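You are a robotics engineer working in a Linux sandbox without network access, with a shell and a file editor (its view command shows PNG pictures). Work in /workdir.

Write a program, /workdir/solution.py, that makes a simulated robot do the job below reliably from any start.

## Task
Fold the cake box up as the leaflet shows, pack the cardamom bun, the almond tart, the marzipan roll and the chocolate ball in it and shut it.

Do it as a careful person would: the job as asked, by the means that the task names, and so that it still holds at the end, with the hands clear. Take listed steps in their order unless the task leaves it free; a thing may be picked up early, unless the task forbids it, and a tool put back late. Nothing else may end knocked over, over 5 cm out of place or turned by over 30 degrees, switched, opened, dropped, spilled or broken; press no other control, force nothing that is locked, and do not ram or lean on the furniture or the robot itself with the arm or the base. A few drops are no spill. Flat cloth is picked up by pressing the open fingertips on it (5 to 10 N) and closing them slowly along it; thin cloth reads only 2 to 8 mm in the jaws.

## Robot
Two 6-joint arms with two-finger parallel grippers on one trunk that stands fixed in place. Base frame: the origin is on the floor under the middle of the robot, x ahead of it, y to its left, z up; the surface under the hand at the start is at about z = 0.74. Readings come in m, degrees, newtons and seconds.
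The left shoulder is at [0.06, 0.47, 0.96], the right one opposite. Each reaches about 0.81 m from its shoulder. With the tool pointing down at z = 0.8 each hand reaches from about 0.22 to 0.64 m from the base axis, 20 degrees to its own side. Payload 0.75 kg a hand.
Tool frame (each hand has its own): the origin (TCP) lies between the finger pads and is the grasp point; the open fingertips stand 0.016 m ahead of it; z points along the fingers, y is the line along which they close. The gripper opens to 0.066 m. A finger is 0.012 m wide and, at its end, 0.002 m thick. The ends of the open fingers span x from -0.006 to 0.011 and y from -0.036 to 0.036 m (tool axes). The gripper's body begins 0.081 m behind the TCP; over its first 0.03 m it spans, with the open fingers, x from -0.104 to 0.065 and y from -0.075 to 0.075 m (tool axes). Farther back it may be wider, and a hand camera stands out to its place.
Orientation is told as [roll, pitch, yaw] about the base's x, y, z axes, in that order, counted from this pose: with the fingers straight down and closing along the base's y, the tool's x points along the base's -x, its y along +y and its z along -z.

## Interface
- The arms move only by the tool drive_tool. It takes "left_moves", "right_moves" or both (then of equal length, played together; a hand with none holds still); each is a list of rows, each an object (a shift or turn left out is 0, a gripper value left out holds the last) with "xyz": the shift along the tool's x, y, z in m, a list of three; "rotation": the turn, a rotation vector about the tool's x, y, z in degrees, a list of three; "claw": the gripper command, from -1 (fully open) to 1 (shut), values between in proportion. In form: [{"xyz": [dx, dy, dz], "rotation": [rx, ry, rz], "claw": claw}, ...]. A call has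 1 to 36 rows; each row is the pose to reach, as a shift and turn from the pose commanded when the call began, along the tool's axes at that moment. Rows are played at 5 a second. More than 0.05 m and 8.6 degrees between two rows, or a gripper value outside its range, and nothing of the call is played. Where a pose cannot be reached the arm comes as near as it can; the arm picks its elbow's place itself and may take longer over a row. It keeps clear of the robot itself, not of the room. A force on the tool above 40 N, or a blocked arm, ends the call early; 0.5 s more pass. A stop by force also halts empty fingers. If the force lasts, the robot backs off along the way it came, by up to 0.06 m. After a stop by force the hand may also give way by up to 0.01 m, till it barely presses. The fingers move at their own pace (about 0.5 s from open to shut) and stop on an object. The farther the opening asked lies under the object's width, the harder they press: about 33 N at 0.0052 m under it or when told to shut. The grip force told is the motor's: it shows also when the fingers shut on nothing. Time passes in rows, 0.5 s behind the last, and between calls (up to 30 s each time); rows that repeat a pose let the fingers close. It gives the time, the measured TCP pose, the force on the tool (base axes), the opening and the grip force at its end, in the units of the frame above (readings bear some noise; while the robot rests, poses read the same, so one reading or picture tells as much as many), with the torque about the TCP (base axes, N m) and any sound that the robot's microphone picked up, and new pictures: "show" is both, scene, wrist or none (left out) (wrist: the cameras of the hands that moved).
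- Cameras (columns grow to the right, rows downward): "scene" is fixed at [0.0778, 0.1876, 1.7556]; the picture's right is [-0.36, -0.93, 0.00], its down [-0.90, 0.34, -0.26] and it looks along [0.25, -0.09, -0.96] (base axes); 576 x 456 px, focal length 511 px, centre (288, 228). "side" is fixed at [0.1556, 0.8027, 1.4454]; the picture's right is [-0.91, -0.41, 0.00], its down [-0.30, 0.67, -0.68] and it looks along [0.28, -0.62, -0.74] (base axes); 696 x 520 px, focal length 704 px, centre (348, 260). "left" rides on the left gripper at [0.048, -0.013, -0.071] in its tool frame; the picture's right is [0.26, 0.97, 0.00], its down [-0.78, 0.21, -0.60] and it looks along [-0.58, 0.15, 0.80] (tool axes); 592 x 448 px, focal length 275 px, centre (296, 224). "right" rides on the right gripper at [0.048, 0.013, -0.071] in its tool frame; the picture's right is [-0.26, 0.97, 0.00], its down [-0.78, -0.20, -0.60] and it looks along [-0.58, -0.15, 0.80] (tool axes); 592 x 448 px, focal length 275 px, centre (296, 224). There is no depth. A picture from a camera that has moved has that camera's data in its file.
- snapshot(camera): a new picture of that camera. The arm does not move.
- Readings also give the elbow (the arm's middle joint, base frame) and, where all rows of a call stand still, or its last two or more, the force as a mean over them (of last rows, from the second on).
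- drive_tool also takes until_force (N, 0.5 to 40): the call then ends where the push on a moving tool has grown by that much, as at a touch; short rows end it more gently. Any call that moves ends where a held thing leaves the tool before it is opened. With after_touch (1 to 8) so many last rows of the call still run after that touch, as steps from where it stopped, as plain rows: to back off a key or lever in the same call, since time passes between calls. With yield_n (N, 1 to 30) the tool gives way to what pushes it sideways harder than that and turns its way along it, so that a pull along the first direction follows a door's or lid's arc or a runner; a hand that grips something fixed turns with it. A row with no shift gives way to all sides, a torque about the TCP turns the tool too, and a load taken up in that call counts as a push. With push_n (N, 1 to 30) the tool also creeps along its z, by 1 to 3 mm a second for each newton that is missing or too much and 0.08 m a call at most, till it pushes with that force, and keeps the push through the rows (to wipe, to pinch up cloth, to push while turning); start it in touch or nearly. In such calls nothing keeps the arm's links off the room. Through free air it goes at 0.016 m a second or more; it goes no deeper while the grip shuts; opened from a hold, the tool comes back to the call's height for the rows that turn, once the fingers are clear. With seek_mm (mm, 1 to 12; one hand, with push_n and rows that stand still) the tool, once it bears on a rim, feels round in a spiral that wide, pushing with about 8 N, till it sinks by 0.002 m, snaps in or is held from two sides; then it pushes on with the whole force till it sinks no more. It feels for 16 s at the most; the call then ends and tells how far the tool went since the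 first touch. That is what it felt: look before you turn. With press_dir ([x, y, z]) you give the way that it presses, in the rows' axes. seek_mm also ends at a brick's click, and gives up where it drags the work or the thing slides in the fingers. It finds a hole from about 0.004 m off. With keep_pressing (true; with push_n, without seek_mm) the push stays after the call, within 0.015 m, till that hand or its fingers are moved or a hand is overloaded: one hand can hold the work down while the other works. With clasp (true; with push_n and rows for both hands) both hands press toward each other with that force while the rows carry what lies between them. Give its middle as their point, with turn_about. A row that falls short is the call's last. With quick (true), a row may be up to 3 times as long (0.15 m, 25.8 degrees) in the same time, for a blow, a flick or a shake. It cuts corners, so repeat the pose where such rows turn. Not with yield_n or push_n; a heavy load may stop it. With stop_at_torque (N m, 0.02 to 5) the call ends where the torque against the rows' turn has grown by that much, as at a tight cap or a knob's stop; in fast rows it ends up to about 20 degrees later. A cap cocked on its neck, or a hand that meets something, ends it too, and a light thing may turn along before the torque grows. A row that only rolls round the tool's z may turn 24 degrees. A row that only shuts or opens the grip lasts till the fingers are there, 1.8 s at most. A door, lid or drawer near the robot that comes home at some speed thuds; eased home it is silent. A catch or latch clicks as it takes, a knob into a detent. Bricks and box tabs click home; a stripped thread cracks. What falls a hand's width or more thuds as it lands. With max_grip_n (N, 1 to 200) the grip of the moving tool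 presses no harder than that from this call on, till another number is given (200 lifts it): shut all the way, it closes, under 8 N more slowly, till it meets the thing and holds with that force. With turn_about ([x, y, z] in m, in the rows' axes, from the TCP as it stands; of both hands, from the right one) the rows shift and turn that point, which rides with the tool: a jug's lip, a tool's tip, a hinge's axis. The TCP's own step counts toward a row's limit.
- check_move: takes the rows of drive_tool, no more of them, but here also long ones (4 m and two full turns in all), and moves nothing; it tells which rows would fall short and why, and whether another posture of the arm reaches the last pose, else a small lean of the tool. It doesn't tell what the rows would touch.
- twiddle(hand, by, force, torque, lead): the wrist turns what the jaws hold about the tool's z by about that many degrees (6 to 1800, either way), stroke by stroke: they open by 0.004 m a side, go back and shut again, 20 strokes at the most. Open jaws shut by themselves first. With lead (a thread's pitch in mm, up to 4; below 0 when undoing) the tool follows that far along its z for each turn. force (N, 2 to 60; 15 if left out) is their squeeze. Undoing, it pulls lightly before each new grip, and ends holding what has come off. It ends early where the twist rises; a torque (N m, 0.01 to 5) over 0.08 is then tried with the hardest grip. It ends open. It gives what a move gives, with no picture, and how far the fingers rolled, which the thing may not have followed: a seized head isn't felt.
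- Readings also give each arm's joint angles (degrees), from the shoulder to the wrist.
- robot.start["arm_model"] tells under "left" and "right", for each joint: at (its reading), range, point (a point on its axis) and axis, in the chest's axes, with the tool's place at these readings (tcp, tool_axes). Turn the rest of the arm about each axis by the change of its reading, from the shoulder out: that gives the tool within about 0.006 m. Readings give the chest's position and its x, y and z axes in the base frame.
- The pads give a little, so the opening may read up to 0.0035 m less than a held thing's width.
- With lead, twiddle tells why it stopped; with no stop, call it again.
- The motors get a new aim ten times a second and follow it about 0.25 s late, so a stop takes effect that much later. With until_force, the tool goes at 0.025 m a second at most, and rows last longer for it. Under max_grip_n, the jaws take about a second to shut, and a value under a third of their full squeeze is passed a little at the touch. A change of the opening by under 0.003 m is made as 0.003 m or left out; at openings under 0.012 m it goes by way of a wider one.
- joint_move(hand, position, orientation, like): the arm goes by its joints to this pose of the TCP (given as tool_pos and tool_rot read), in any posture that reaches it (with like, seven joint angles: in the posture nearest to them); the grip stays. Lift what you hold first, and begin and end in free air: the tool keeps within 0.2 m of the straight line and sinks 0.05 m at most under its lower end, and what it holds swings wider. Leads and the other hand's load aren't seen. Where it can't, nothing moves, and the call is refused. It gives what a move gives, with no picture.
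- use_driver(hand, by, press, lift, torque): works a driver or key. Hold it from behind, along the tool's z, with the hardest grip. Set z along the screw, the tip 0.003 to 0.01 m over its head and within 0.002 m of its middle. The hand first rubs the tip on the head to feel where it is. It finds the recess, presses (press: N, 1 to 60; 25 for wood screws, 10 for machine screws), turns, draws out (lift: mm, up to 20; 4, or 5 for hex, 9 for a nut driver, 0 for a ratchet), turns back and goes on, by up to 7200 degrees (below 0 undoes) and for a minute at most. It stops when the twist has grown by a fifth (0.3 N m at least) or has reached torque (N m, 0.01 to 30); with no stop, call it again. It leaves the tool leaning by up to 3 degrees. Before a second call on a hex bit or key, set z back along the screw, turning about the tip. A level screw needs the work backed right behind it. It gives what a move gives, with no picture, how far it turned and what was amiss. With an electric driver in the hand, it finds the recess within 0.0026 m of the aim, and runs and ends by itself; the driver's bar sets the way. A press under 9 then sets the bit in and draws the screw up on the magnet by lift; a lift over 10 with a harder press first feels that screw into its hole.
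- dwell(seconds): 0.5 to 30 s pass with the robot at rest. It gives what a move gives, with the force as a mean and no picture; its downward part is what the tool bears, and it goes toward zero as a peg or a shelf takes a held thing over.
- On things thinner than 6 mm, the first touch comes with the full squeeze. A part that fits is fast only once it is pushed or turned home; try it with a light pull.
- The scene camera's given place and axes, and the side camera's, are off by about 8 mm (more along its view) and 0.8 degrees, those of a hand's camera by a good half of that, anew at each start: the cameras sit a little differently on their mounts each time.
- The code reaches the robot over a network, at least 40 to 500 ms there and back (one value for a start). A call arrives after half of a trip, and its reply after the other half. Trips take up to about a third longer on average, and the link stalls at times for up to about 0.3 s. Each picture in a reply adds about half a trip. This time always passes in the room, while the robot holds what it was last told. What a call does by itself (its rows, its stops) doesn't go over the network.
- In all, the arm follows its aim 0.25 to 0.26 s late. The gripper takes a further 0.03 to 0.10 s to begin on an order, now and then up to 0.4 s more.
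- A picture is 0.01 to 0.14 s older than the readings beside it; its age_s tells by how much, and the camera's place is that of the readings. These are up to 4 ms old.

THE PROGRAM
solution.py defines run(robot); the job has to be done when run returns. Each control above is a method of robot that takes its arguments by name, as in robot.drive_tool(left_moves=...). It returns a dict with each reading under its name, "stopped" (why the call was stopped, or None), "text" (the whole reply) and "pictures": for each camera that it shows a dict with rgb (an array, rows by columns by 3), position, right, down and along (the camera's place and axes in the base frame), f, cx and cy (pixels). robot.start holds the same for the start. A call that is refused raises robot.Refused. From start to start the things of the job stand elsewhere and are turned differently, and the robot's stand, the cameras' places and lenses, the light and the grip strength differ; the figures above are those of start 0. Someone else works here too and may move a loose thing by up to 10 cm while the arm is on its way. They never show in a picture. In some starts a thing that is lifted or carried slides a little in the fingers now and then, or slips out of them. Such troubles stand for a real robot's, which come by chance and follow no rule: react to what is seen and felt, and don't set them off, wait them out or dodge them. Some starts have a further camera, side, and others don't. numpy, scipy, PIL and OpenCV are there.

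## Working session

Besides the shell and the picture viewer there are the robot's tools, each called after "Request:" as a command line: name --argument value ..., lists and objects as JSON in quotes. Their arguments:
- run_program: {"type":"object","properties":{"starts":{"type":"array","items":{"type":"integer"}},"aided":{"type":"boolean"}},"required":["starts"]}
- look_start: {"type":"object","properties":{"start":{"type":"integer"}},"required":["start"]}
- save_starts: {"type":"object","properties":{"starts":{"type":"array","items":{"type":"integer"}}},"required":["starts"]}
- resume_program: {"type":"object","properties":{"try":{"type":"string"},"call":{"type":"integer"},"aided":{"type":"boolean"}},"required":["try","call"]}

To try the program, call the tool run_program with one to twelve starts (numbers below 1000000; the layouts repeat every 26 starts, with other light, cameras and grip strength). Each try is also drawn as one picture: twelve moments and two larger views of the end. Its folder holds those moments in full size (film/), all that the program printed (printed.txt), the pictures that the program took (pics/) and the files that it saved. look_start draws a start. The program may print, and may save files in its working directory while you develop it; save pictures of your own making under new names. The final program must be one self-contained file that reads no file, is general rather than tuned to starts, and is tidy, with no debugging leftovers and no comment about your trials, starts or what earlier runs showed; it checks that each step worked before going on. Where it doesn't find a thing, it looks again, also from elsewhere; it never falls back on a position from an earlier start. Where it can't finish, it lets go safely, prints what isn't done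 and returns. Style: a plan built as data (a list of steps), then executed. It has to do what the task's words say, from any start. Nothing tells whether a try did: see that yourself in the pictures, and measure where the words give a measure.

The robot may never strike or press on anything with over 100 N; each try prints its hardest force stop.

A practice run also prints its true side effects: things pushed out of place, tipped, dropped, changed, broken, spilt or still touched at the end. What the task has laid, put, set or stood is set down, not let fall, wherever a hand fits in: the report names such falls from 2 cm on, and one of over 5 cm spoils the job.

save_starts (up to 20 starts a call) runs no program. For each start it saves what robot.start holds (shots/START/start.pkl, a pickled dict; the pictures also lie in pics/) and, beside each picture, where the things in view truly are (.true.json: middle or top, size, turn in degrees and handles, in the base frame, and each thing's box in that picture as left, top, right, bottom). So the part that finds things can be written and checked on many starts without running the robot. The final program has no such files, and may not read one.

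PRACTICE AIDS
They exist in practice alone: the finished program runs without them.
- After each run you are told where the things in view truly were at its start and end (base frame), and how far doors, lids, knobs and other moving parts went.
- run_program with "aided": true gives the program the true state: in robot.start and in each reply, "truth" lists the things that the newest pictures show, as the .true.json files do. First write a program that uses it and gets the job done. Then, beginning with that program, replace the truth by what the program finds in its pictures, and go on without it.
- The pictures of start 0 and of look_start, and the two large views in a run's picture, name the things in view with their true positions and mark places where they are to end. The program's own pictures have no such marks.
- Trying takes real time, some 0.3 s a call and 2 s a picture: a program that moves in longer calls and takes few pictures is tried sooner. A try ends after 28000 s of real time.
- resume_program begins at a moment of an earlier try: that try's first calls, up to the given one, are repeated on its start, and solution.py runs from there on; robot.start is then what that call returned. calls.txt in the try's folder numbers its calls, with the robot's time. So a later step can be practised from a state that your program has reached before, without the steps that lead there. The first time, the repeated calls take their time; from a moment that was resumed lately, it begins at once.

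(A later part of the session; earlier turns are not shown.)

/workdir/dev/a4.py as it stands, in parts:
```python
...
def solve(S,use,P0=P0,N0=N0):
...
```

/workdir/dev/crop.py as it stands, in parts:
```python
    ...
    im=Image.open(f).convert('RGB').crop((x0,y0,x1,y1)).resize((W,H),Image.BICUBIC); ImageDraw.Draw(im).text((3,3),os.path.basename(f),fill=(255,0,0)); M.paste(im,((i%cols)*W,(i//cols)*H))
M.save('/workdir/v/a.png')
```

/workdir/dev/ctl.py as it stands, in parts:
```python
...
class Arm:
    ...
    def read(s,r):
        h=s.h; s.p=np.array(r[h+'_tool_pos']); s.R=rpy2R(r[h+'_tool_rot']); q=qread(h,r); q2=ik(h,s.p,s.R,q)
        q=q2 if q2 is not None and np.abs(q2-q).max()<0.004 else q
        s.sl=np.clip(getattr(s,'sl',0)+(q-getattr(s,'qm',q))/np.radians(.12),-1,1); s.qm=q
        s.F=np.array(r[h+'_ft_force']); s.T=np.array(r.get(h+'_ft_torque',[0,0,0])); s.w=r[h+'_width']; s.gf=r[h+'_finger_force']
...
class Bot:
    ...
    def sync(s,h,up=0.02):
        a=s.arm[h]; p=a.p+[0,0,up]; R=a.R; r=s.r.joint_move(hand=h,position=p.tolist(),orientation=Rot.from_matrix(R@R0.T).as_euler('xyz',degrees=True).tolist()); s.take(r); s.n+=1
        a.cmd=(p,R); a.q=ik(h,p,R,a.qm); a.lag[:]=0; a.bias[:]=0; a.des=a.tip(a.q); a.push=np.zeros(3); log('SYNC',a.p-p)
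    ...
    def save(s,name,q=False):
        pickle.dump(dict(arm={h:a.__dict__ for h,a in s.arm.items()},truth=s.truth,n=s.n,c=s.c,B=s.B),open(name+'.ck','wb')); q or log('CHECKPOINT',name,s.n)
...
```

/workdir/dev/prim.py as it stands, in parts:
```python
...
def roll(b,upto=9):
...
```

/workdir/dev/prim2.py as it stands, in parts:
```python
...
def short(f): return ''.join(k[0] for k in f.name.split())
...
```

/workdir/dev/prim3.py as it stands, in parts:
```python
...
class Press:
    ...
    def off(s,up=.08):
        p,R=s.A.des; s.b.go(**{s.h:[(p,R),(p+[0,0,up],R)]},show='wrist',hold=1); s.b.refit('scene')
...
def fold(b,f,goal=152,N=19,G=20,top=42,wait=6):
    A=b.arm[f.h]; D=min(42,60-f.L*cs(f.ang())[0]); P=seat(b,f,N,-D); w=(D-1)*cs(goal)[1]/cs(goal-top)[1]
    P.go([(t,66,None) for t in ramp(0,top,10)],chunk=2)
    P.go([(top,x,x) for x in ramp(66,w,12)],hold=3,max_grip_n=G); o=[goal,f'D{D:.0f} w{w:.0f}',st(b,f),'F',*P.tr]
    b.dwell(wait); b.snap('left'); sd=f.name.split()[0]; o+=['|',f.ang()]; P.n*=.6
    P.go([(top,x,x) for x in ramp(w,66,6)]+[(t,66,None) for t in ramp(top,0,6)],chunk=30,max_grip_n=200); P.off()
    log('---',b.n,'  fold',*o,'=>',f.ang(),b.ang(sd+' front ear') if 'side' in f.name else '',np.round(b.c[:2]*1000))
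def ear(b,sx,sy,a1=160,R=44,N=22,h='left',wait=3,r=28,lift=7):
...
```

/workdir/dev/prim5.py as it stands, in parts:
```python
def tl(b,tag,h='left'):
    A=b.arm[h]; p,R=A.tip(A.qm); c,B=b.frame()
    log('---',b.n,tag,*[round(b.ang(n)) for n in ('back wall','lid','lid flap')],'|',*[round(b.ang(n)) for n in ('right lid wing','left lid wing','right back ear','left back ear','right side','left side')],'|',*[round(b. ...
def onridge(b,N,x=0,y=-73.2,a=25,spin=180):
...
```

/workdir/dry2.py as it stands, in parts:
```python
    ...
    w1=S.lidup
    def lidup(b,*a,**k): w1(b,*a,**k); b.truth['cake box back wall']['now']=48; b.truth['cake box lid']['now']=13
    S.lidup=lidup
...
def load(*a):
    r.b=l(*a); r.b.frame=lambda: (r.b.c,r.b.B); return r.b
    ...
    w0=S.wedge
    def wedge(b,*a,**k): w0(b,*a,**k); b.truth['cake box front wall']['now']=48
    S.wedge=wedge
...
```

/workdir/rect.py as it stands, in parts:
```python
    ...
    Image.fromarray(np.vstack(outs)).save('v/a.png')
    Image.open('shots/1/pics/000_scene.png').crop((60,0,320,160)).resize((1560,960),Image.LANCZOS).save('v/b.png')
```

```bash
mkdir -p /workdir/fin; cd /workdir
cat > fin/a_geom.py <<'E'
"""Fold the cake box as the leaflet shows, pack the four cakes in it and shut it.

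The job is the list PLAN at the end of this file. Every step acts, looks at the result with the
cameras and tries again if it fell short. World places are in metres; places on the box are in
millimetres in its own frame (origin in the middle of its floor, x to its right side, y to its
lid, z up). Angles are in degrees, except those of the arms' joints.
"""
import copy
from collections import namedtuple

import cv2
import numpy as np
from scipy.ndimage import map_coordinates
from scipy.optimize import least_squares
from scipy.spatial.transform import Rotation

TABLE = 0.74
UP = np.array([0.0, 0.0, 1.0])
DOWNWARD = np.diag([-1.0, 1.0, -1.0])


class Failed(Exception):
    """A step cannot be finished."""


class Unreachable(Failed):
    """A pose is out of the arm's reach; nothing of that move was played."""


# ---------------------------------------------------------------------------------- geometry

def unit(v):
    v = np.asarray(v, float)
    return v / (np.linalg.norm(v, axis=-1, keepdims=True) + 1e-12)


def polar(angle):
    return np.array([np.cos(np.radians(angle)), np.sin(np.radians(angle))])


def cos(angle):
    return np.cos(np.radians(angle))


def sin(angle):
    return np.sin(np.radians(angle))


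def heading(v):
    return np.degrees(np.arctan2(v[1], v[0]))


def ramp(start, end, steps):
    return np.linspace(start, end, steps + 1)[1:]


def turn(vector):
    """The matrix of a rotation vector."""
    return cv2.Rodrigues(np.radians(np.array(vector, float)))[0]


def turn_of(matrix):
    """The rotation vector of a matrix."""
    return Rotation.from_matrix(matrix).as_rotvec(degrees=True)


def about(axis, radians):
    i, j = (axis + 1) % 3, (axis + 2) % 3
    matrix = np.eye(3)
    matrix[i, i] = matrix[j, j] = np.cos(radians)
    matrix[j, i] = np.sin(radians)
    matrix[i, j] = -matrix[j, i]
    return matrix


def leaning(toward, angle, spin):
    """Tool axes: the fingers lean by angle toward one heading and close along the heading spin."""
    return turn([angle * sin(toward), -angle * cos(toward), 0]) @ turn([0, 0, spin - 90]) @ DOWNWARD


# -------------------------------------------------------------------------------- kinematics

SHOULDER = {'left': np.array([0.06, 0.47, 0.96]), 'right': np.array([0.06, -0.47, 0.96])}
JOINT_SIGN = {'left': np.array([-1, 1, 1, -1, 1, -1]), 'right': np.ones(6)}
UPPER_ARM = np.array([0.05955, 0.0, 0.3])
FOREARM, HAND = 0.3, 0.1998
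FLANGE = np.array([[0.0, 0, 1], [0, 1, 0], [-1, 0, 0]])
JOINT_LOW = np.radians([-175, -104, 2, -175, -105, -175])
JOINT_HIGH = np.radians([175, 70, 178, 175, 126, 175])
DEAD_BAND = np.radians([0.17, 1.1, 0.45, 0.25, 0.4, 0.3])
STIFFNESS = np.array([43, 215, 215, 10.4, 37, 10.4])
TIP = np.array([0.0032, 0.0, 0.016])
JAWS = 66


def links(q):
    """Axes of the waist, forearm, wrist and hand, and the elbow and wrist from the shoulder."""
    waist = about(2, q[0])
    forearm = waist @ about(1, q[1] + q[2] - np.pi / 2)
    wrist = forearm @ about(0, q[3])
    elbow = waist @ about(1, q[1]) @ UPPER_ARM
    return waist, forearm, wrist, wrist @ about(1, q[4]), elbow, elbow + FOREARM * forearm[:, 0]


def forward(hand, q):
    *_, last, _, wrist_at = links(q)
    axes = last @ about(0, q[5]) @ FLANGE
    return SHOULDER[hand] + wrist_at + HAND * axes[:, 2], axes


def jacobian(q):
    waist, forearm, wrist, last, elbow_at, wrist_at = links(q)
    axes = np.array([UP, waist[:, 1], waist[:, 1], forearm[:, 0], wrist[:, 1], last[:, 0]])
    points = np.array([np.zeros(3), np.zeros(3), elbow_at, wrist_at, wrist_at, wrist_at])
    return np.vstack([np.cross(axes, wrist_at + HAND * last[:, 0] - points).T, axes.T])


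def inverse(hand, place, axes, near):
    """The joint angles nearest to near that put the TCP there, or None."""
    wrist = place - HAND * axes[:, 2] - SHOULDER[hand]
    span, upper = np.linalg.norm(wrist), np.linalg.norm(UPPER_ARM)
    if span > upper + FOREARM - 1e-4:
        return None
    crank = np.arctan2(UPPER_ARM[0], UPPER_ARM[2])
    q1 = np.arctan2(wrist[1], wrist[0])
    q2 = (np.arctan2(np.hypot(*wrist[:2]), wrist[2]) - crank
          - np.arccos((upper ** 2 + span ** 2 - FOREARM ** 2) / (2 * upper * span)))
    q3 = np.pi + crank - np.arccos((upper ** 2 + FOREARM ** 2 - span ** 2) / (2 * upper * FOREARM))
    m = (about(2, q1) @ about(1, q2 + q3 - np.pi / 2)).T @ axes @ FLANGE.T
    both = [np.array([q1, q2, q3, np.arctan2(s * m[1, 0], -s * m[2, 0]),
                      s * np.arccos(np.clip(m[0, 0], -1, 1)), np.arctan2(s * m[0, 1], s * m[0, 2])])
            for s in (1, -1)]
    return min(both, key=lambda q: np.abs(q - near).sum())


def joint_errors(calibration, q):
    """True minus read joint angles: fixed offsets, and sag under the arm's own weight."""
    waist, forearm, wrist, last, elbow_at, wrist_at = links(q)
    hand = 0.096 * last[:, 0]
    lower = hand + 0.96 * (wrist_at - elbow_at) + 0.135 * forearm[:, 0]
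    loads = ((lower + 2.24 * elbow_at, waist[:, 1]), (lower, waist[:, 1]),
             (hand, forearm[:, 0]), (hand, wrist[:, 1]))
    weight = [9.81 * (moment[0] * axis[1] - moment[1] * axis[0]) for moment, axis in loads]
    return calibration[6:12] + calibration[12:18] * np.array([0, *weight, 0])


E
cat > fin/b_box.py <<'E'
# ---------------------------------------------------------------------------------- pictures

class Picture:
    """A picture with its camera's pose, and the maps that the fits read."""

    def __init__(self, camera, data, q=None):
        self.camera, self.q, self.rgb = camera, q, data['rgb']
        self.focal, self.centre = data['f'], np.array([data['cx'], data['cy']]) - 0.5
        self.place = np.array(data['position'], float)
        self.axes = unit([data['right'], data['down'], data['along']]).T
        image = cv2.GaussianBlur(self.rgb.astype('f4'), (0, 0), 0.7)
        bright, blueness = image.max(2), (image[..., 2] + 2) / (image[..., 0] + 2)
        dark = (bright < 0.36 * np.percentile(bright, 97)) & (blueness > 0.68) | (bright < 40)
        square = np.ones((7, 7), 'u1')
        self.robot = cv2.dilate(cv2.morphologyEx(dark.astype('u1'), cv2.MORPH_OPEN, square), square) > 0
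        self.wood = (blueness < 0.62) & ~self.robot
        self.pale = np.maximum(image[..., 2] - 0.35 * image[..., 0], 0)
        self.blurred = {}

    def paleness(self, blur):
        """High on card, low on wood and on the card's cut edges, NaN on the robot."""
        if blur not in self.blurred:
            seen = (~self.robot).astype('f4')
            image = self.pale
            if blur:
                image = cv2.GaussianBlur(image * seen, (0, 0), blur) / (cv2.GaussianBlur(seen, (0, 0), blur) + 1e-6)
            self.blurred[blur] = np.where(self.robot, np.nan, image)
        return self.blurred[blur]

    def project(self, points, place=None, axes=None):
        """Pixels of world points; those behind the camera fall far outside."""
        seen = (points - (self.place if place is None else place)) @ (self.axes if axes is None else axes)
        depth = seen[..., 2:]
        return np.where(depth > 0.02, self.centre + self.focal * seen[..., :2] / np.maximum(depth, 0.02), -999.0)

    def shows(self, pixels):
        return ((pixels > 3) & (pixels < np.array(self.rgb.shape[1::-1]) - 4)).all(-1)

    def top_view(self, image, grid, height=TABLE):
        """An image of this picture laid out on a level grid of world points, NaN where unseen."""
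        pixels = self.project(np.dstack([grid, np.full(grid.shape[:2], height)])).astype('f4')
        return cv2.remap(image.astype('f4'), pixels, None, cv2.INTER_LINEAR, borderValue=(np.nan,) * 4)


def sample(image, pixels, order=1):
    return map_coordinates(image, [pixels[..., 1], pixels[..., 0]], order=order, cval=np.nan, prefilter=False)


def edge_support(picture, pixels, normals, blur):
    """From 0 to 1, how plainly the picture falls off from card across these outline points."""
    image, step = picture.paleness(blur), normals * (1.3 + 1.2 * blur)
    order = int(blur < 2)
    inside, outside = sample(image, pixels - step, order), sample(image, pixels + step, order)
    return np.nan_to_num(np.clip((inside - outside) / (inside + 15) / 0.45, -0.3, 1))


def find_edges(picture, pixels, normals, reach):
    """The nearest edge of card along each normal, and whether there is one."""
    steps = np.arange(-reach - 2, reach + 2.01, 0.5)
    profile = sample(picture.paleness(0), pixels[:, None] + normals[:, None] * steps[:, None])
    fall = np.nan_to_num((profile[:, :-4] - profile[:, 4:]) / (profile[:, :-4] + 15))
    slope = np.nan_to_num(profile[:, 1:-3] - profile[:, 3:-1])
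    steps, rows = steps[2:-2], np.arange(len(pixels))
    best = (fall * np.exp(-0.5 * (steps / (1.2 * reach)) ** 2)).argmax(1)
    near = np.clip(best[:, None] + np.arange(-3, 4), 0, len(steps) - 1)
    weights = np.maximum(slope[rows[:, None], near], 0) ** 2
    offset = (weights * steps[near]).sum(1) / (weights.sum(1) + 1e-9)
    on_wood = sample(picture.wood.view('u1'), np.clip(pixels + normals * (offset - 2.5)[:, None], 0, None), 0)
    return pixels + normals * offset[:, None], (fall[rows, best] > 0.2) & (np.abs(offset) < reach) & (on_wood == 0)


def shifted(place, axes, change, pivot):
    """A camera's pose after a small shift (m) and turn (rad) about a pivot; takes many at once."""
    turns = Rotation.from_rotvec(change[..., 3:]).as_matrix()
    return pivot + turns @ (place - pivot) + change[..., :3], turns @ axes


# ----------------------------------------------------------------------------- the box's model

Panel = namedtuple('Panel', 'name parent pivot axis outline')


def box_panels():
    """The blank's panels; each hangs on its parent by a crease, and its outline runs anticlockwise."""
    def whole(half):
        return half + [(-x, y) for x, y in half[::-1]]

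    ear = [(94.9, 73.3), (143, 73.3), (143, 113.2), (132.9, 133.5), (94.9, 133.5)]
    wing = [(86.3, 136), (96.3, 138), (105, 143.5), (114, 153), (122, 165), (132.4, 185.5), (132.4, 249.1),
            (88, 266.6), (86.3, 266.6)]
    panels = [
        Panel('floor', None, (0, 0), (0, 0), whole([(91.4, -76.5), (91.4, 76.6)])),
        Panel('front wall', 'floor', (0, -76.5), (-1, 0), whole([(93.3, -129.7), (93.3, -82), (91.8, -76.5)])),
        Panel('wall top', 'front wall', (0, -129.7), (-1, 0), whole([(89, -136.4), (89.2, -129.7)])),
        Panel('inner wall', 'wall top', (0, -136.4), (-1, 0),
              whole([(32.5, -188), (35, -191), (67.3, -191), (69.8, -188), (86.2, -188), (89, -136.4)])),
        Panel('back wall', 'floor', (0, 76.6), (1, 0), whole([(91.8, 76.6), (91.8, 130)])),
        Panel('lid', 'back wall', (0, 130), (1, 0), whole([(86.3, 130), (86.3, 273)])),
        Panel('flap', 'lid', (0, 273), (1, 0), whole([(82.5, 273), (70.8, 318.3)]))]
    for side, sx in (('right', 1), ('left', -1)):
        def mirrored(outline, sy=1):
            return [(sx * x, sy * y) for x, y in outline][::sx * sy]
        panels += [
            Panel(side + ' side', 'floor', (sx * 91.4, 0), (0, -sx),
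                  mirrored([(91.4, -73.3), (144.9, -73.3), (144.9, 73.3), (91.4, 73.3)])),
            Panel(side + ' front ear', side + ' side', (0, -73.3), (-1, 0), mirrored(ear, -1)),
            Panel(side + ' back ear', side + ' side', (0, 73.3), (1, 0), mirrored(ear)),
            Panel(side + ' wing', 'lid', (sx * 86.3, 0), (0, -sx), mirrored(wing))]
    return panels


PANELS = box_panels()
INDEX = {panel.name: i for i, panel in enumerate(PANELS)}
BOUNDS = np.array([[np.min(p.outline, 0), np.max(p.outline, 0)] for p in PANELS]) / 1000
MIDDLE, HALF_THICK = 0.0014, 0.0012


def outline_points(spacing=6):
    """Points along all panels' edges: panel, place, tangent, and the panel across a crease or -1."""
    loops = [(i, panel.outline) for i, panel in enumerate(PANELS)]
    loops += [(0, [(x, -72.3), (x, -68), (x + 36.5, -68), (x + 36.5, -72.3)]) for x in (32.3, -68.8)]
    found = []
    for i, loop in loops:
        creases = [(INDEX[p.parent] if j == i else j, p) for j, p in enumerate(PANELS)
                   if p.parent and i in (j, INDEX[p.parent])]
        for a, b in zip(np.array(loop, float), np.roll(loop, -1, 0)):
            length = np.linalg.norm(b - a)
            across = [j for j, p in creases
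                      if all(abs((end - p.pivot) @ p.axis[::-1]) < 0.1 for end in (a, b))] + [-1]
            count = int(round(length / spacing - 0.3))
            for k in range(count):
                along = 1.5 + (length - 3) * (k + 0.5) / count
                found.append((i, [*(a + unit(b - a) * along) / 1000, MIDDLE], [*unit(b - a), 0], across[0]))
    return [np.array(column) for column in zip(*found)]


EDGE_PANEL, EDGE_PLACE, EDGE_TANGENT, EDGE_ACROSS = outline_points()


def slot_of(name):
    """Where a crease's angle stands in a state: x, y (mm), yaw, then the creases."""
    return 2 + INDEX[name]


def carried_by(names):
    """The indices of these panels and of all that hang on them."""
    found = set(names)
    for panel in PANELS:
        if panel.parent in found:
            found.add(panel.name)
    return [INDEX[name] for name in found]


def panel_poses(states):
    """Axes and origins of all panels, for a stack of states."""
    axes = np.empty((len(states), len(PANELS), 3, 3))
    origins = np.empty((len(states), len(PANELS), 3))
    axes[:, 0] = Rotation.from_rotvec(states[:, 2:3] * UP, degrees=True).as_matrix()
    origins[:, 0, :2], origins[:, 0, 2] = states[:, :2] / 1000, TABLE
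    for i, panel in enumerate(PANELS[1:], 1):
        fold = Rotation.from_rotvec(states[:, 2 + i, None] * [*panel.axis, 0], degrees=True).as_matrix()
        pivot, parent = np.array([*np.divide(panel.pivot, 1000), MIDDLE]), INDEX[panel.parent]
        axes[:, i] = axes[:, parent] @ fold
        origins[:, i] = origins[:, parent] + np.einsum('kij,kj->ki', axes[:, parent], pivot - fold @ pivot)
    return axes, origins


def edge_places(poses, which, faces):
    """World places of some outline points, on the inner (+1) or outer (-1) face of the card."""
    axes, origins = (part[:, EDGE_PANEL[which]] for part in poses)
    local = EDGE_PLACE[which] + np.multiply.outer(faces * HALF_THICK, UP)
    return origins + (axes @ local[..., None])[..., 0]


Outline = namedtuple('Outline', 'places tangents faces pixels normals seen')


def outline_in(picture, states, which=slice(None)):
    """How the picture would show the box's outline, for a stack of states."""
    axes, origins = poses = panel_poses(states)
    eye = np.einsum('kpji,kpj->kpi', axes, picture.place - origins) - MIDDLE * UP
    facing = np.where(eye[..., 2] > 0, 1, -1)
    panel, across = EDGE_PANEL[which], EDGE_ACROSS[which]
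    faces = facing[:, panel]
    places = edge_places(poses, which, faces)
    tangents = (axes[:, panel] @ EDGE_TANGENT[which][..., None])[..., 0] * faces[..., None]
    pixels, normals = edge_pixels(picture, places, tangents)
    local = (places[:, None] - origins[:, :, None]) @ axes - MIDDLE * UP
    share = local[..., 2:] / (local[..., 2:] - eye[:, :, None, 2:] + 1e-12)
    cross = (local + share * (eye[:, :, None] - local))[..., :2]
    hidden = ((share[..., 0] > 0) & (share[..., 0] < 1)
              & ((cross > BOUNDS[:, None, 0]) & (cross < BOUNDS[:, None, 1])).all(-1)).any(1)
    contour = (across < 0) | (faces < 0) & (facing[:, across] > 0)
    return Outline(places, tangents, faces, pixels, normals, contour & ~hidden & picture.shows(pixels))


def edge_pixels(picture, places, tangents, place=None, axes=None):
    """Pixels of outline points, and their normals pointing off the card."""
    pixels = picture.project(places, place, axes)
    along = unit(picture.project(places + 0.001 * tangents, place, axes) - pixels)
    return pixels, np.stack([-along[..., 1], along[..., 0]], -1)


# --------------------------------------------------------------------------- fitting the box

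def moved_states(state, changes, pivot):
    """The state after each of some shifts (mm) and turns about a pivot on the table."""
    states = np.tile(state, (len(changes), 1))
    arm = complex(*(state[:2] - pivot)) * np.exp(1j * np.radians(changes[:, 2]))
    states[:, :2] = pivot + np.c_[arm.real, arm.imag] + changes[:, :2]
    states[:, 2] += changes[:, 2]
    return states


def search_pose(pictures, state, shift, spin, ignore=()):
    """The best place for the box within some millimetres and degrees, by its panels that are known."""
    which = ~np.isin(EDGE_PANEL, carried_by(ignore))
    for blur in (3.0, 1.2):
        outlines = [outline_in(picture, state[None], which) for picture in pictures]
        edges = [(o.places[o.seen], o.tangents[o.seen]) for o in outlines]
        if not len(edges[0][0]):
            return state
        near = np.linalg.norm(edges[0][0] - pictures[0].place, axis=1) ** -3
        pivot = np.average(edges[0][0], 0, near)
        steps = [np.arange(-round(span / step), round(span / step) + 1) * step
                 for span, step in ((shift, blur), (shift, blur), (spin, blur / 2))]
        changes = np.stack(np.meshgrid(*steps), -1).reshape(-1, 3)
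        turns = Rotation.from_rotvec(changes[:, 2:] * UP, degrees=True).as_matrix().transpose(0, 2, 1)
        score = -1.5 * ((changes / [shift, shift, spin]) ** 2).sum(1)
        for picture, (places, tangents) in zip(pictures, edges):
            moved = (places - pivot) @ turns + pivot + (changes * [0.001, 0.001, 0])[:, None]
            normals = edge_pixels(picture, places, tangents)[1]
            score += edge_support(picture, picture.project(moved), normals, blur_for(picture, blur)).sum(1)
        state = moved_states(state, changes, pivot[:2] * 1000)[score.argmax()]
        shift, spin = 3.6, 1.8
    return state


def blur_for(picture, millimetres):
    return round(millimetres * (0.3 if picture.q is None else 1.0), 1)


def search_angles(pictures, state, ranges):
    """The best angles within their ranges for some creases that hang together, tried in all pairings."""
    slots = [slot_of(name) for name in ranges]
    which = np.isin(EDGE_PANEL, carried_by(ranges))
    step = 2.0 if len(ranges) == 1 else 4.0
    grid = np.meshgrid(*[np.arange(low, high + 0.1, step) for low, high in ranges.values()])
    states = np.tile(state, (grid[0].size, 1))
    states[:, slots] = np.stack(grid, -1).reshape(-1, len(slots))
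    score = -0.01 * np.abs(states - state).sum(1)
    for picture in pictures:
        o = outline_in(picture, states, which)
        support = edge_support(picture, o.pixels, o.normals, blur_for(picture, 0.6 * step))
        score += (support * o.seen).sum(1) * (0.5 if picture.q is None else 1)
    return states[score.argmax()]


Fit = namedtuple('Fit', 'state doubt match edges')


def refine(pictures, state, spread):
    """Least squares on the edges. The first picture sets the frame; the others may sit a little off."""
    prior, count = state.copy(), len(state)
    slack = [np.repeat([0.0004, 0.002] if i == 0 else [0.0012, 0.003], 3) for i in range(len(pictures))]
    scale = np.concatenate([spread, *slack])
    x = np.zeros(len(scale))
    for reach in (5, 3, 2, 2):
        normal, gradient = np.eye(len(x)), x.copy()
        state = prior + (x * scale)[:count]
        tried = state + np.vstack([np.zeros(count), np.eye(count) * 0.01])
        poses, expected, matched = panel_poses(tried), [], []
        for i, picture in enumerate(pictures):
            own = slice(count + 6 * i, count + 6 * i + 6)
            changes = (x * scale)[own] + np.vstack([np.zeros(6), np.eye(6) * 1e-5])
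            pivot = picture.place if picture.q is not None else np.array([*prior[:2] / 1000, TABLE])
            eyes, axes = shifted(picture.place, picture.axes, changes, pivot)
            o = outline_in(picture, state[None])
            which = np.flatnonzero(o.seen[0])
            places = edge_places(poses, which, o.faces[0, which])
            pixels, normals = edge_pixels(picture, places[0], o.tangents[0, which], eyes[0], axes[0])
            found, ok = find_edges(picture, pixels, normals, reach if picture.q is not None else 2)
            slopes = np.zeros((len(x), len(which)))
            slopes[:count] = ((picture.project(places[1:], eyes[0], axes[0]) - pixels) * normals).sum(-1) / 0.01
            slopes[own] = ((picture.project(places[0], eyes[1:, None], axes[1:]) - pixels) * normals).sum(-1) / 1e-5
            slopes *= scale[:, None]
            error = ((pixels - found) * normals).sum(1)
            weight = ok / (1 + (error / (0.35 * reach)) ** 2) / 1.2 ** 2
            normal += (slopes * weight) @ slopes.T
            gradient += slopes @ (weight * error)
            clear = ~np.isnan(sample(picture.paleness(0), pixels, 0))
            expected.append(EDGE_PANEL[which[clear & (EDGE_ACROSS[which] < 0)]])
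            matched.append(EDGE_PANEL[which[ok & (np.abs(error) < 1.2) & (EDGE_ACROSS[which] < 0)]])
        x -= np.linalg.solve(normal, gradient)
    doubt = (np.sqrt(np.diag(np.linalg.inv(normal))) * scale)[:count]
    edges = np.bincount(np.concatenate(matched), minlength=len(PANELS))
    return Fit(prior + (x * scale)[:count], doubt, len(matched[0]) / max(len(expected[0]), 25), edges)


def fit_box(pictures, state, free=(), shift=12, spin=6):
    """Fit the box to pictures. free: groups of creases that may have moved, each as {name: range}."""
    names = [name for group in free for name in group]
    state = search_pose(pictures, state, shift, spin, names)
    for group in free:
        state = search_angles(pictures, state, group)
    spread = np.r_[4, 4, 2, np.where(np.abs(state[3:]) > 2, 1.0, 0.15)]
    spread[[slot_of(name) for name in names]] = 8
    return refine(pictures, state, spread)


E
cat > fin/t_data.py <<'E'
"dataset: for each checkpoint the last wrist picture, the scene picture and the truth"
import sys,glob,os,json,pickle,re
sys.path.insert(0,'/workdir/fin')
exec(open('/workdir/fin/a_geom.py').read()+open('/workdir/fin/b_box.py').read())
from PIL import Image
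MO={'left':np.array([48.15,-12.66,-70.75])/1000,'right':np.array([48.15,12.66,-70.75])/1000}
MR={h:Rotation.from_matrix(np.array([[0.256*s,0.9667,0],[-0.7755,0.2054*s,-0.597],[-0.5771,0.1528*s,0.8023]]).T).as_matrix() for h,s in (('left',1),('right',-1))}
def loadpic(f):
    d=json.load(open(f[:-4]+'.json')); d['rgb']=np.array(Image.open(f).convert('RGB')); return d
def tname(n): return 'cake box '+{'flap':'lid flap','right wing':'right lid wing','left wing':'left lid wing'}.get(n,n)
def state_of(ck):
    T=ck['truth']; return np.r_[ck['c'][:2]*1000,turn_of(ck['B'])[2],[T.get(tname(p.name),{'now':0})['now'] for p in PANELS[1:]]]
def wrist(h,d,q,x):
    p=Picture(h,d,q); tp,tR=forward(h,q+joint_errors(x,q)); p.place=tp+tR@(MO[h]+x[:3]); p.axes=tR@cv2.Rodrigues(np.array(x[3:6]))[0]@MR[h]; return p
def items(run):
    D=f'/workdir/runs/{run}'; calls=[l.split() for l in open(D+'/calls.txt')]; snaps=[int(c[0]) for c in calls if c[-1]=='snapshot']
    pics=sorted(glob.glob(D+'/pics/*.png'),key=lambda f:int(os.path.basename(f).split('_')[0])); J=[json.load(open(f[:-4]+'.json')) for f in pics]
    for f in sorted(glob.glob(D+'/[0-9]*.ck'),key=lambda f:int(os.path.basename(f)[:-3])):
        ck=pickle.load(open(f,'rb')); out=None
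        for h in ('left','right'):
            q=ck['arm'][h]['qm']; tp,tR=forward(h,q); o=tp+tR@MO[h]
            c=[i for i,(p,j) in enumerate(zip(pics,J)) if p.endswith(h+'.png') and np.linalg.norm(o-j['position'])<.0008 and np.linalg.norm((tR@MR[h])[:,2]-j['along'])<.004 and i+1<len(pics) and pics[i+1].endswith('scene.png') and abs(int(os.path.basename(p).split('_')[0])-ck['n']*1.01)<ck['n']*.02+8]
            if c and out is None: out=(h,min(c,key=lambda i:abs(int(os.path.basename(pics[i]).split('_')[0])-ck['n']*1.015)))
        yield ck,(out and (out[0],pics[out[1]],pics[out[1]+1]))
def draw(p,state,k=1,col=(255,0,0)):
    im=cv2.resize(p.rgb,None,fx=k,fy=k); o=outline_in(p,state[None])
    for (u,v),n in zip(o.pixels[o.seen],o.normals[o.seen]): cv2.circle(im,(int((u+.5)*k),int((v+.5)*k)),1,col,-1)
    return im
if __name__=='__main__':
    for r in ('062_start28','062_start45','062_start48','071_start48','070_start45'):
        I=list(items(r)); print(r,len(I),sum(bool(b) for a,b in I))
E
python3 fin/t_data.py
```

```text
062_start28 36 0
062_start45 42 7
062_start48 53 14
071_start48 23 6
070_start45 6 0
```

```bash
cd /workdir; for r in 062_start28 070_start45; do ls runs/$r/*.ck | xargs -n1 basename | sed 's/.ck//' | sort -n | tr '\n' ' '; echo; grep snapshot runs/$r/calls.txt | awk '{printf $1" "}'; echo;  ls runs/$r/pics/*scene.png | xargs -n1 basename | sed 's/_scene.png//' | sort -n | tr '\n' ' '; echo; done; python3 - <<'E'
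exec(open('/workdir/fin/t_data.py').read().split("if __name__")[0])
for s in (0,1,2,3,19):
    st=pickle.load(open(f'/workdir/shots/{s}/start.pkl','rb'))
    for h in ('left','right'):
        p=st['pictures'][h]; R=Rotation.from_euler('xyz',st[h+'_tool_rot'],degrees=True).as_matrix()@DOWNWARD
        print(s,h,np.round(R.T@(np.array(p['position'])-st[h+'_tool_pos'])*1000,1),np.round(R.T@p['along'],3),p['f'],p['rgb'].shape)
E
```

```text
44 81 118 155 184 195 234 271 300 335 368 405 416 447 482 513 548 581 618 649 682 693 724 759 770 809 844 871 882 909 920 943 966 977 988 989 
3 44 81 118 155 184 195 234 271 300 335 368 405 416 447 482 513 548 581 618 649 682 693 724 759 770 804 809 839 844 871 882 909 920 943 966 977 988 989 
000 003 056 099 140 180 211 222 263 302 332 368 402 440 451 483 519 551 587 621 659 690 723 734 765 800 811 850 885 912 923 950 961 984 1007 1018 1029 1030 
1375 1391 1405 1408 1417 1446 
3 44 69 96 135 174 203 214 247 280 309 340 351 382 435 470 503 534 545 582 621 656 667 696 733 744 777 812 847 884 923 934 964 969 999 1004 1036 1041 1072 1097 1108 1133 1158 1169 1180 1181 1192 1211 1242 1253 1256 1269 1299 1304 1338 1343 1354 1375 1384 1387 1390 1391 1398 1401 1404 1405 1408 1417 1424 1427 1430 1433 1436 1439 1442 1445 1446 1451 1454 1457 1460 1463 1466 1472 1474 
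1419 1440 1449 1452 1456 1463 1466 1470 1473 1482 1489 1492 1495 1498 1501 1504 1507 1510 1511 1516 1519 1522 1525 1528 1531 1537 1539 
0 left [ 48.6 -12.3 -70.6] [-0.577  0.152  0.803] 274.7 (448, 592, 3)
0 right [ 47.6  11.9 -70.7] [-0.578 -0.154  0.802] 274.7 (448, 592, 3)
1 left [ 48.4 -12.2 -70.7] [-0.577  0.155  0.802] 274.7 (448, 592, 3)
1 right [ 48.5  12.1 -70.8] [-0.579 -0.15   0.802] 274.7 (448, 592, 3)
2 left [ 47.3 -12.8 -70.9] [-0.577  0.155  0.802] 274.7 (448, 592, 3)
2 right [ 48.5  13.4 -71. ] [-0.578 -0.152  0.802] 274.7 (448, 592, 3)
3 left [ 47.7 -13.1 -70.9] [-0.577  0.151  0.802] 274.7 (448, 592, 3)
3 right [ 47.9  13.4 -71.2] [-0.577 -0.154  0.802] 274.7 (448, 592, 3)
19 left [ 48.2 -12.2 -70.4] [-0.577  0.152  0.803] 274.7 (448, 592, 3)
19 right [ 48.4  12.2 -70.9] [-0.577 -0.155  0.802] 274.7 (448, 592, 3)
```

```bash
cd /workdir; python3 - <<'E'
s=open('fin/t_data.py').read()
s=s.replace("<.0008","<.0025").replace("<.004 and","<.012 and").replace("abs(int(os.path.basename(p).split('_')[0])-ck['n']*1.01)<ck['n']*.02+8","abs(num(p)-ck['n']-off)<30").replace("abs(int(os.path.basename(pics[i]).split('_')[0])-ck['n']*1.015)","abs(num(pics[i])+1-ck['n']-off)")
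s=s.replace("    for f in sorted(glob.glob(D+'/[0-9]*.ck')","    num=lambda f:int(os.path.basename(f).split('_')[0]); off=max(num(p) for p in pics if p.endswith('scene.png'))-snaps[-1]\n    for f in sorted(glob.glob(D+'/[0-9]*.ck')")
open('fin/t_data.py','w').write(s)
E
python3 fin/t_data.py
cat > fin/t_fit.py <<'E'
exec(open('/workdir/fin/t_data.py').read().split("if __name__")[0])
import time
np.set_printoptions(precision=1,suppress=True,linewidth=220)
def scenecal(run):
    D=f'/workdir/runs/{run}'; d=loadpic(D+'/pics/003_scene.png'); ck=pickle.load(open(sorted(glob.glob(D+'/[0-9]*.ck'),key=lambda f:int(os.path.basename(f)[:-3]))[0],'rb'))
    return d
rng=np.random.default_rng(1); ims=[]; E=[]
for run in sys.argv[1].split(','):
    prev=None
    for ck,m in items(run):
        S=state_of(ck)
        if m and prev is not None:
            h=m[0]; p=wrist(h,loadpic(m[1]),ck['arm'][h]['qm'],ck['arm'][h]['x'])
            ch=[PANELS[i-2].name for i in range(3,17) if abs(S[i]-prev[i])>2.5]
            k=max(range(3,17),key=lambda i:abs(S[i]-prev[i])); nm=PANELS[k-2].name
            s0=prev.copy(); s0[:3]=S[:3]+rng.normal(size=3)*[4,4,2]
            t=time.time(); f=fit_box([p],s0,[{nm:(-4,110)}]); t=time.time()-t
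            e=f.state-S; print(run[-2:],ck['n'],f'{nm:16s}{S[k]:5.1f} e{e[k]:5.1f} sd{f.doubt[k]:4.1f} n{f.edges[k-2]:3d} pose',e[:3],f.doubt[:3],f'm{f.match:.2f} t{t:.1f}',[c for c in ch if c!=nm])
            if abs(e[k])>4 or abs(e[:2]).max()>3: ims.append(draw(p,f.state)); cv2.putText(ims[-1],f"{run[-2:]} {ck['n']}",(5,20),0,.6,(0,255,0),2)
        prev=S
if ims:
    ims=ims[:9]; ims+=[ims[0]*0]*(-len(ims)%3); Image.fromarray(np.vstack([np.hstack(ims[i:i+3]) for i in range(0,len(ims),3)])).save('/workdir/v/a.png')
E
python3 fin/t_fit.py 062_start28,062_start45
```

```text
062_start28 36 26
062_start45 42 31
062_start48 53 39
071_start48 23 13
070_start45 6 5
28 81 right side        4.1 e  0.6 sd 1.4 n 22 pose [-0.5  0.7  0.1] [0.5 0.8 0.2] m0.99 t0.0 []
28 118 right side       17.8 e -0.5 sd 1.4 n 22 pose [-0.7  0.6  0.1] [0.6 0.9 0.2] m0.94 t0.0 []
28 155 right side       36.9 e-52.1 sd 1.5 n 19 pose [-2.7  1.5  0.9] [0.8 0.8 0.2] m0.64 t0.0 []
28 184 right side       79.0 e 14.8 sd 0.6 n  0 pose [-1.4 -4.3  5.2] [1.2 1.3 0.5] m0.40 t0.0 []
28 234 right wing       10.8 e -2.9 sd 3.3 n 22 pose [-0.6  0.   0. ] [0.8 0.6 0.1] m0.69 t0.0 []
28 271 right wing       32.0 e  1.2 sd 1.4 n 19 pose [-0.3  0.4  0.1] [0.8 0.6 0.1] m0.74 t0.0 []
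28 300 right wing       77.5 e -0.2 sd 0.8 n 15 pose [-0.1  0.7  0.1] [0.8 1.1 0.2] m0.71 t0.0 []
28 335 flap             16.5 e -0.7 sd 2.5 n 29 pose [ 0.6 -0.3  0.1] [1.2 0.6 0.2] m0.95 t0.0 []
28 368 flap             39.0 e  3.4 sd 1.4 n 21 pose [-6.4  0.8 -1.1] [1.7 0.7 0.3] m0.78 t0.0 []
28 405 flap             95.1 e 10.9 sd 8.0 n  0 pose [-1.7  0.9  0.4] [4. 4. 2.] m0.00 t0.0 ['back wall', 'lid']
28 447 left side         3.7 e  2.0 sd 1.3 n 20 pose [ 0.3 -1.  -0.1] [0.5 0.8 0.2] m0.98 t0.0 ['lid']
28 482 left side        16.3 e -0.1 sd 1.0 n 20 pose [ 0.1 -0.5 -0.1] [0.6 0.7 0.2] m0.87 t0.0 []
28 513 left side        21.5 e -0.8 sd 1.7 n 20 pose [ 0.4 -0.9 -0.3] [0.7 0.8 0.2] m0.75 t0.0 []
28 548 left side        39.0 e  0.2 sd 0.8 n 21 pose [ 0.2 -0.6 -0.3] [0.7 0.7 0.2] m0.83 t0.0 ['right back ear']
28 581 left side        73.8 e 11.1 sd 0.5 n  0 pose [-1.2 -2.8 -2.4] [0.9 0.9 0.4] m0.43 t0.0 []
28 618 left wing        15.8 e  1.3 sd 1.6 n 25 pose [-0.4  0.1  0. ] [0.7 0.5 0.1] m0.71 t0.0 ['flap']
28 649 left wing        30.5 e  0.3 sd 1.0 n 25 pose [-0.2 -0.  -0. ] [0.7 0.5 0.1] m0.75 t0.0 ['right back ear']
28 682 left wing        76.1 e  0.2 sd 0.5 n 26 pose [-0.5 -0.5  0.2] [0.7 0.8 0.1] m0.74 t0.0 ['right back ear']
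28 724 inner wall        2.2 e  1.4 sd 1.5 n 28 pose [-1.2  0.3  0.2] [0.9 0.5 0.2] m0.69 t0.0 []
28 759 inner wall       12.8 e  1.6 sd 1.1 n 28 pose [-1.1 -0.2  0.1] [1.  0.6 0.2] m0.70 t0.0 []
28 809 left front ear  -18.1 e121.6 sd 1.1 n  6 pose [10.1 -3.9 -3.8] [0.9 0.9 0.3] m0.35 t0.0 ['left side', 'left back ear']
28 844 right back ear  -11.8 e 13.8 sd 8.0 n  0 pose [-7.1 -1.8  2.5] [0.9 0.9 0.4] m0.42 t0.0 ['right side', 'right front ear']
28 871 left back ear    70.6 e-67.1 sd 0.4 n  6 pose [-0.9 -0.1 -0. ] [0.6 0.7 0.2] m0.60 t0.0 ['left side']
28 909 left front ear   85.6 e  2.3 sd 0.3 n 10 pose [-0.6 -1.4  0.1] [0.6 0.5 0.1] m0.71 t0.0 []
28 943 right back ear   82.6 e -2.8 sd 1.8 n  4 pose [ 9.6 -0.7  3.3] [1.  1.4 0.4] m0.34 t0.0 ['right side']
28 966 right front ear  83.6 e  0.1 sd 0.3 n 16 pose [-0.5 -0.4 -0.1] [0.8 0.6 0.2] m0.77 t0.0 []
45 69 right side        0.2 e  3.6 sd 1.4 n 22 pose [-3.6  1.5  1.3] [0.5 0.9 0.2] m1.00 t0.0 []
45 96 right side        3.5 e -0.0 sd 1.4 n 22 pose [-0.4  0.6  0.2] [0.5 0.9 0.2] m1.00 t0.0 []
45 135 right side        9.8 e -0.7 sd 1.6 n 21 pose [-0.6  0.2  0.3] [0.5 1.1 0.2] m1.00 t0.0 []
45 174 right side       27.2 e 64.1 sd 1.5 n  0 pose [-1.5  0.5  0.6] [1.  1.2 0.4] m0.43 t0.0 []
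45 203 right side       73.7 e 23.1 sd 0.7 n  0 pose [ 4.7 -3.7  5.2] [1.2 1.2 0.5] m0.40 t0.0 []
45 247 right wing        8.1 e 24.1 sd 2.2 n 11 pose [ 1.6  1.3 -0.6] [0.8 0.7 0.2] m0.56 t0.0 []
45 280 right wing       28.0 e -0.3 sd 1.8 n 19 pose [-0.3  1.   0.1] [0.8 0.7 0.1] m0.78 t0.0 []
45 309 right wing       48.0 e  0.4 sd 0.9 n 19 pose [-0.1  1.2  0.2] [0.8 0.7 0.1] m0.80 t0.0 []
45 340 right wing       89.5 e -4.4 sd 0.7 n 13 pose [-0.1  0.8  0.1] [0.8 0.9 0.1] m0.75 t0.0 []
45 382 right side       73.8 e  0.2 sd 8.0 n  0 pose [0.7 0.6 0.1] [1.6 0.7 0.3] m1.00 t0.0 []
45 435 flap             10.6 e 95.4 sd 2.6 n  4 pose [ 6.4 -2.7  0.6] [3.7 2.7 1.2] m0.28 t0.0 []
45 470 flap             21.3 e  0.3 sd 2.5 n 28 pose [0.4 0.8 0.2] [1.4 0.7 0.2] m0.95 t0.0 []
45 503 flap             36.0 e -1.5 sd 1.9 n 28 pose [ 1.6 -0.2  0.3] [1.6 0.8 0.2] m0.97 t0.0 []
45 534 flap             72.9 e -5.2 sd 1.0 n 14 pose [ 9.1 -1.1  1.7] [1.8 0.8 0.3] m0.56 t0.0 []
45 582 left side         7.6 e -0.1 sd 1.2 n 20 pose [ 0.3 -0.1  0. ] [0.5 0.7 0.2] m0.96 t0.0 []
45 621 left side        26.6 e-45.2 sd 2.6 n 12 pose [ 3.6 -1.3 -1.1] [0.8 0.8 0.3] m0.62 t0.0 []
45 656 left side        32.0 e -0.3 sd 0.8 n 21 pose [ 0.5 -0.2 -0.2] [0.7 0.8 0.2] m0.79 t0.0 []
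45 696 left side        66.5 e 20.5 sd 0.5 n  7 pose [-8.8 -1.  -1.2] [0.7 0.8 0.3] m0.43 t0.0 []
45 733 left wing         7.8 e  2.3 sd 2.2 n 20 pose [0.1 0.8 0.1] [0.7 0.6 0.1] m0.78 t0.0 []
45 777 left wing        19.6 e  0.3 sd 1.4 n 24 pose [0.1 0.7 0. ] [0.7 0.6 0.1] m0.78 t0.0 []
45 812 left wing        30.4 e  0.3 sd 1.0 n 21 pose [-0.2  0.4  0. ] [0.7 0.6 0.1] m0.77 t0.0 []
45 847 left wing        42.0 e  0.1 sd 0.8 n 21 pose [ 0.   0.6 -0. ] [0.7 0.6 0.1] m0.78 t0.0 []
45 884 left wing        74.1 e -0.4 sd 0.6 n 23 pose [0.1 1.  0.1] [0.7 0.7 0.1] m0.79 t0.0 []
45 923 inner wall        9.2 e  3.2 sd 1.1 n 28 pose [-1.1  0.8  0.1] [0.9 0.6 0.2] m0.82 t0.0 []
45 969 left side        85.2 e  4.8 sd 1.5 n  0 pose [ 3.9 -0.3 -0.3] [0.7 0.8 0.3] m0.52 t0.0 ['left front ear', 'left back ear']
45 1004 left back ear   -30.7 e 26.7 sd 8.0 n  0 pose [-0.2  0.4  0.1] [0.8 0.8 0.2] m0.62 t0.0 ['left side', 'left front ear']
45 1041 right side       86.0 e -3.3 sd 0.7 n 18 pose [-0.5  0.7  0.3] [0.8 0.7 0.2] m0.69 t0.0 ['right front ear', 'right back ear']
45 1072 left back ear    83.5 e-81.4 sd 0.4 n  6 pose [-0.6  0.2 -0.1] [0.6 0.7 0.2] m0.61 t0.0 ['left side', 'left front ear']
45 1097 left front ear   86.9 e  9.8 sd 0.7 n  5 pose [-2.9 -0.1 -0.1] [0.8 0.6 0.2] m0.59 t0.0 ['left side']
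45 1133 right back ear   80.3 e -3.0 sd 1.7 n  5 pose [9.8 0.6 3.4] [1.  1.4 0.4] m0.30 t0.0 ['right side']
45 1158 right front ear  83.0 e  0.4 sd 0.4 n 14 pose [-0.8  0.8  0.2] [0.8 0.6 0.2] m0.76 t0.0 []
```

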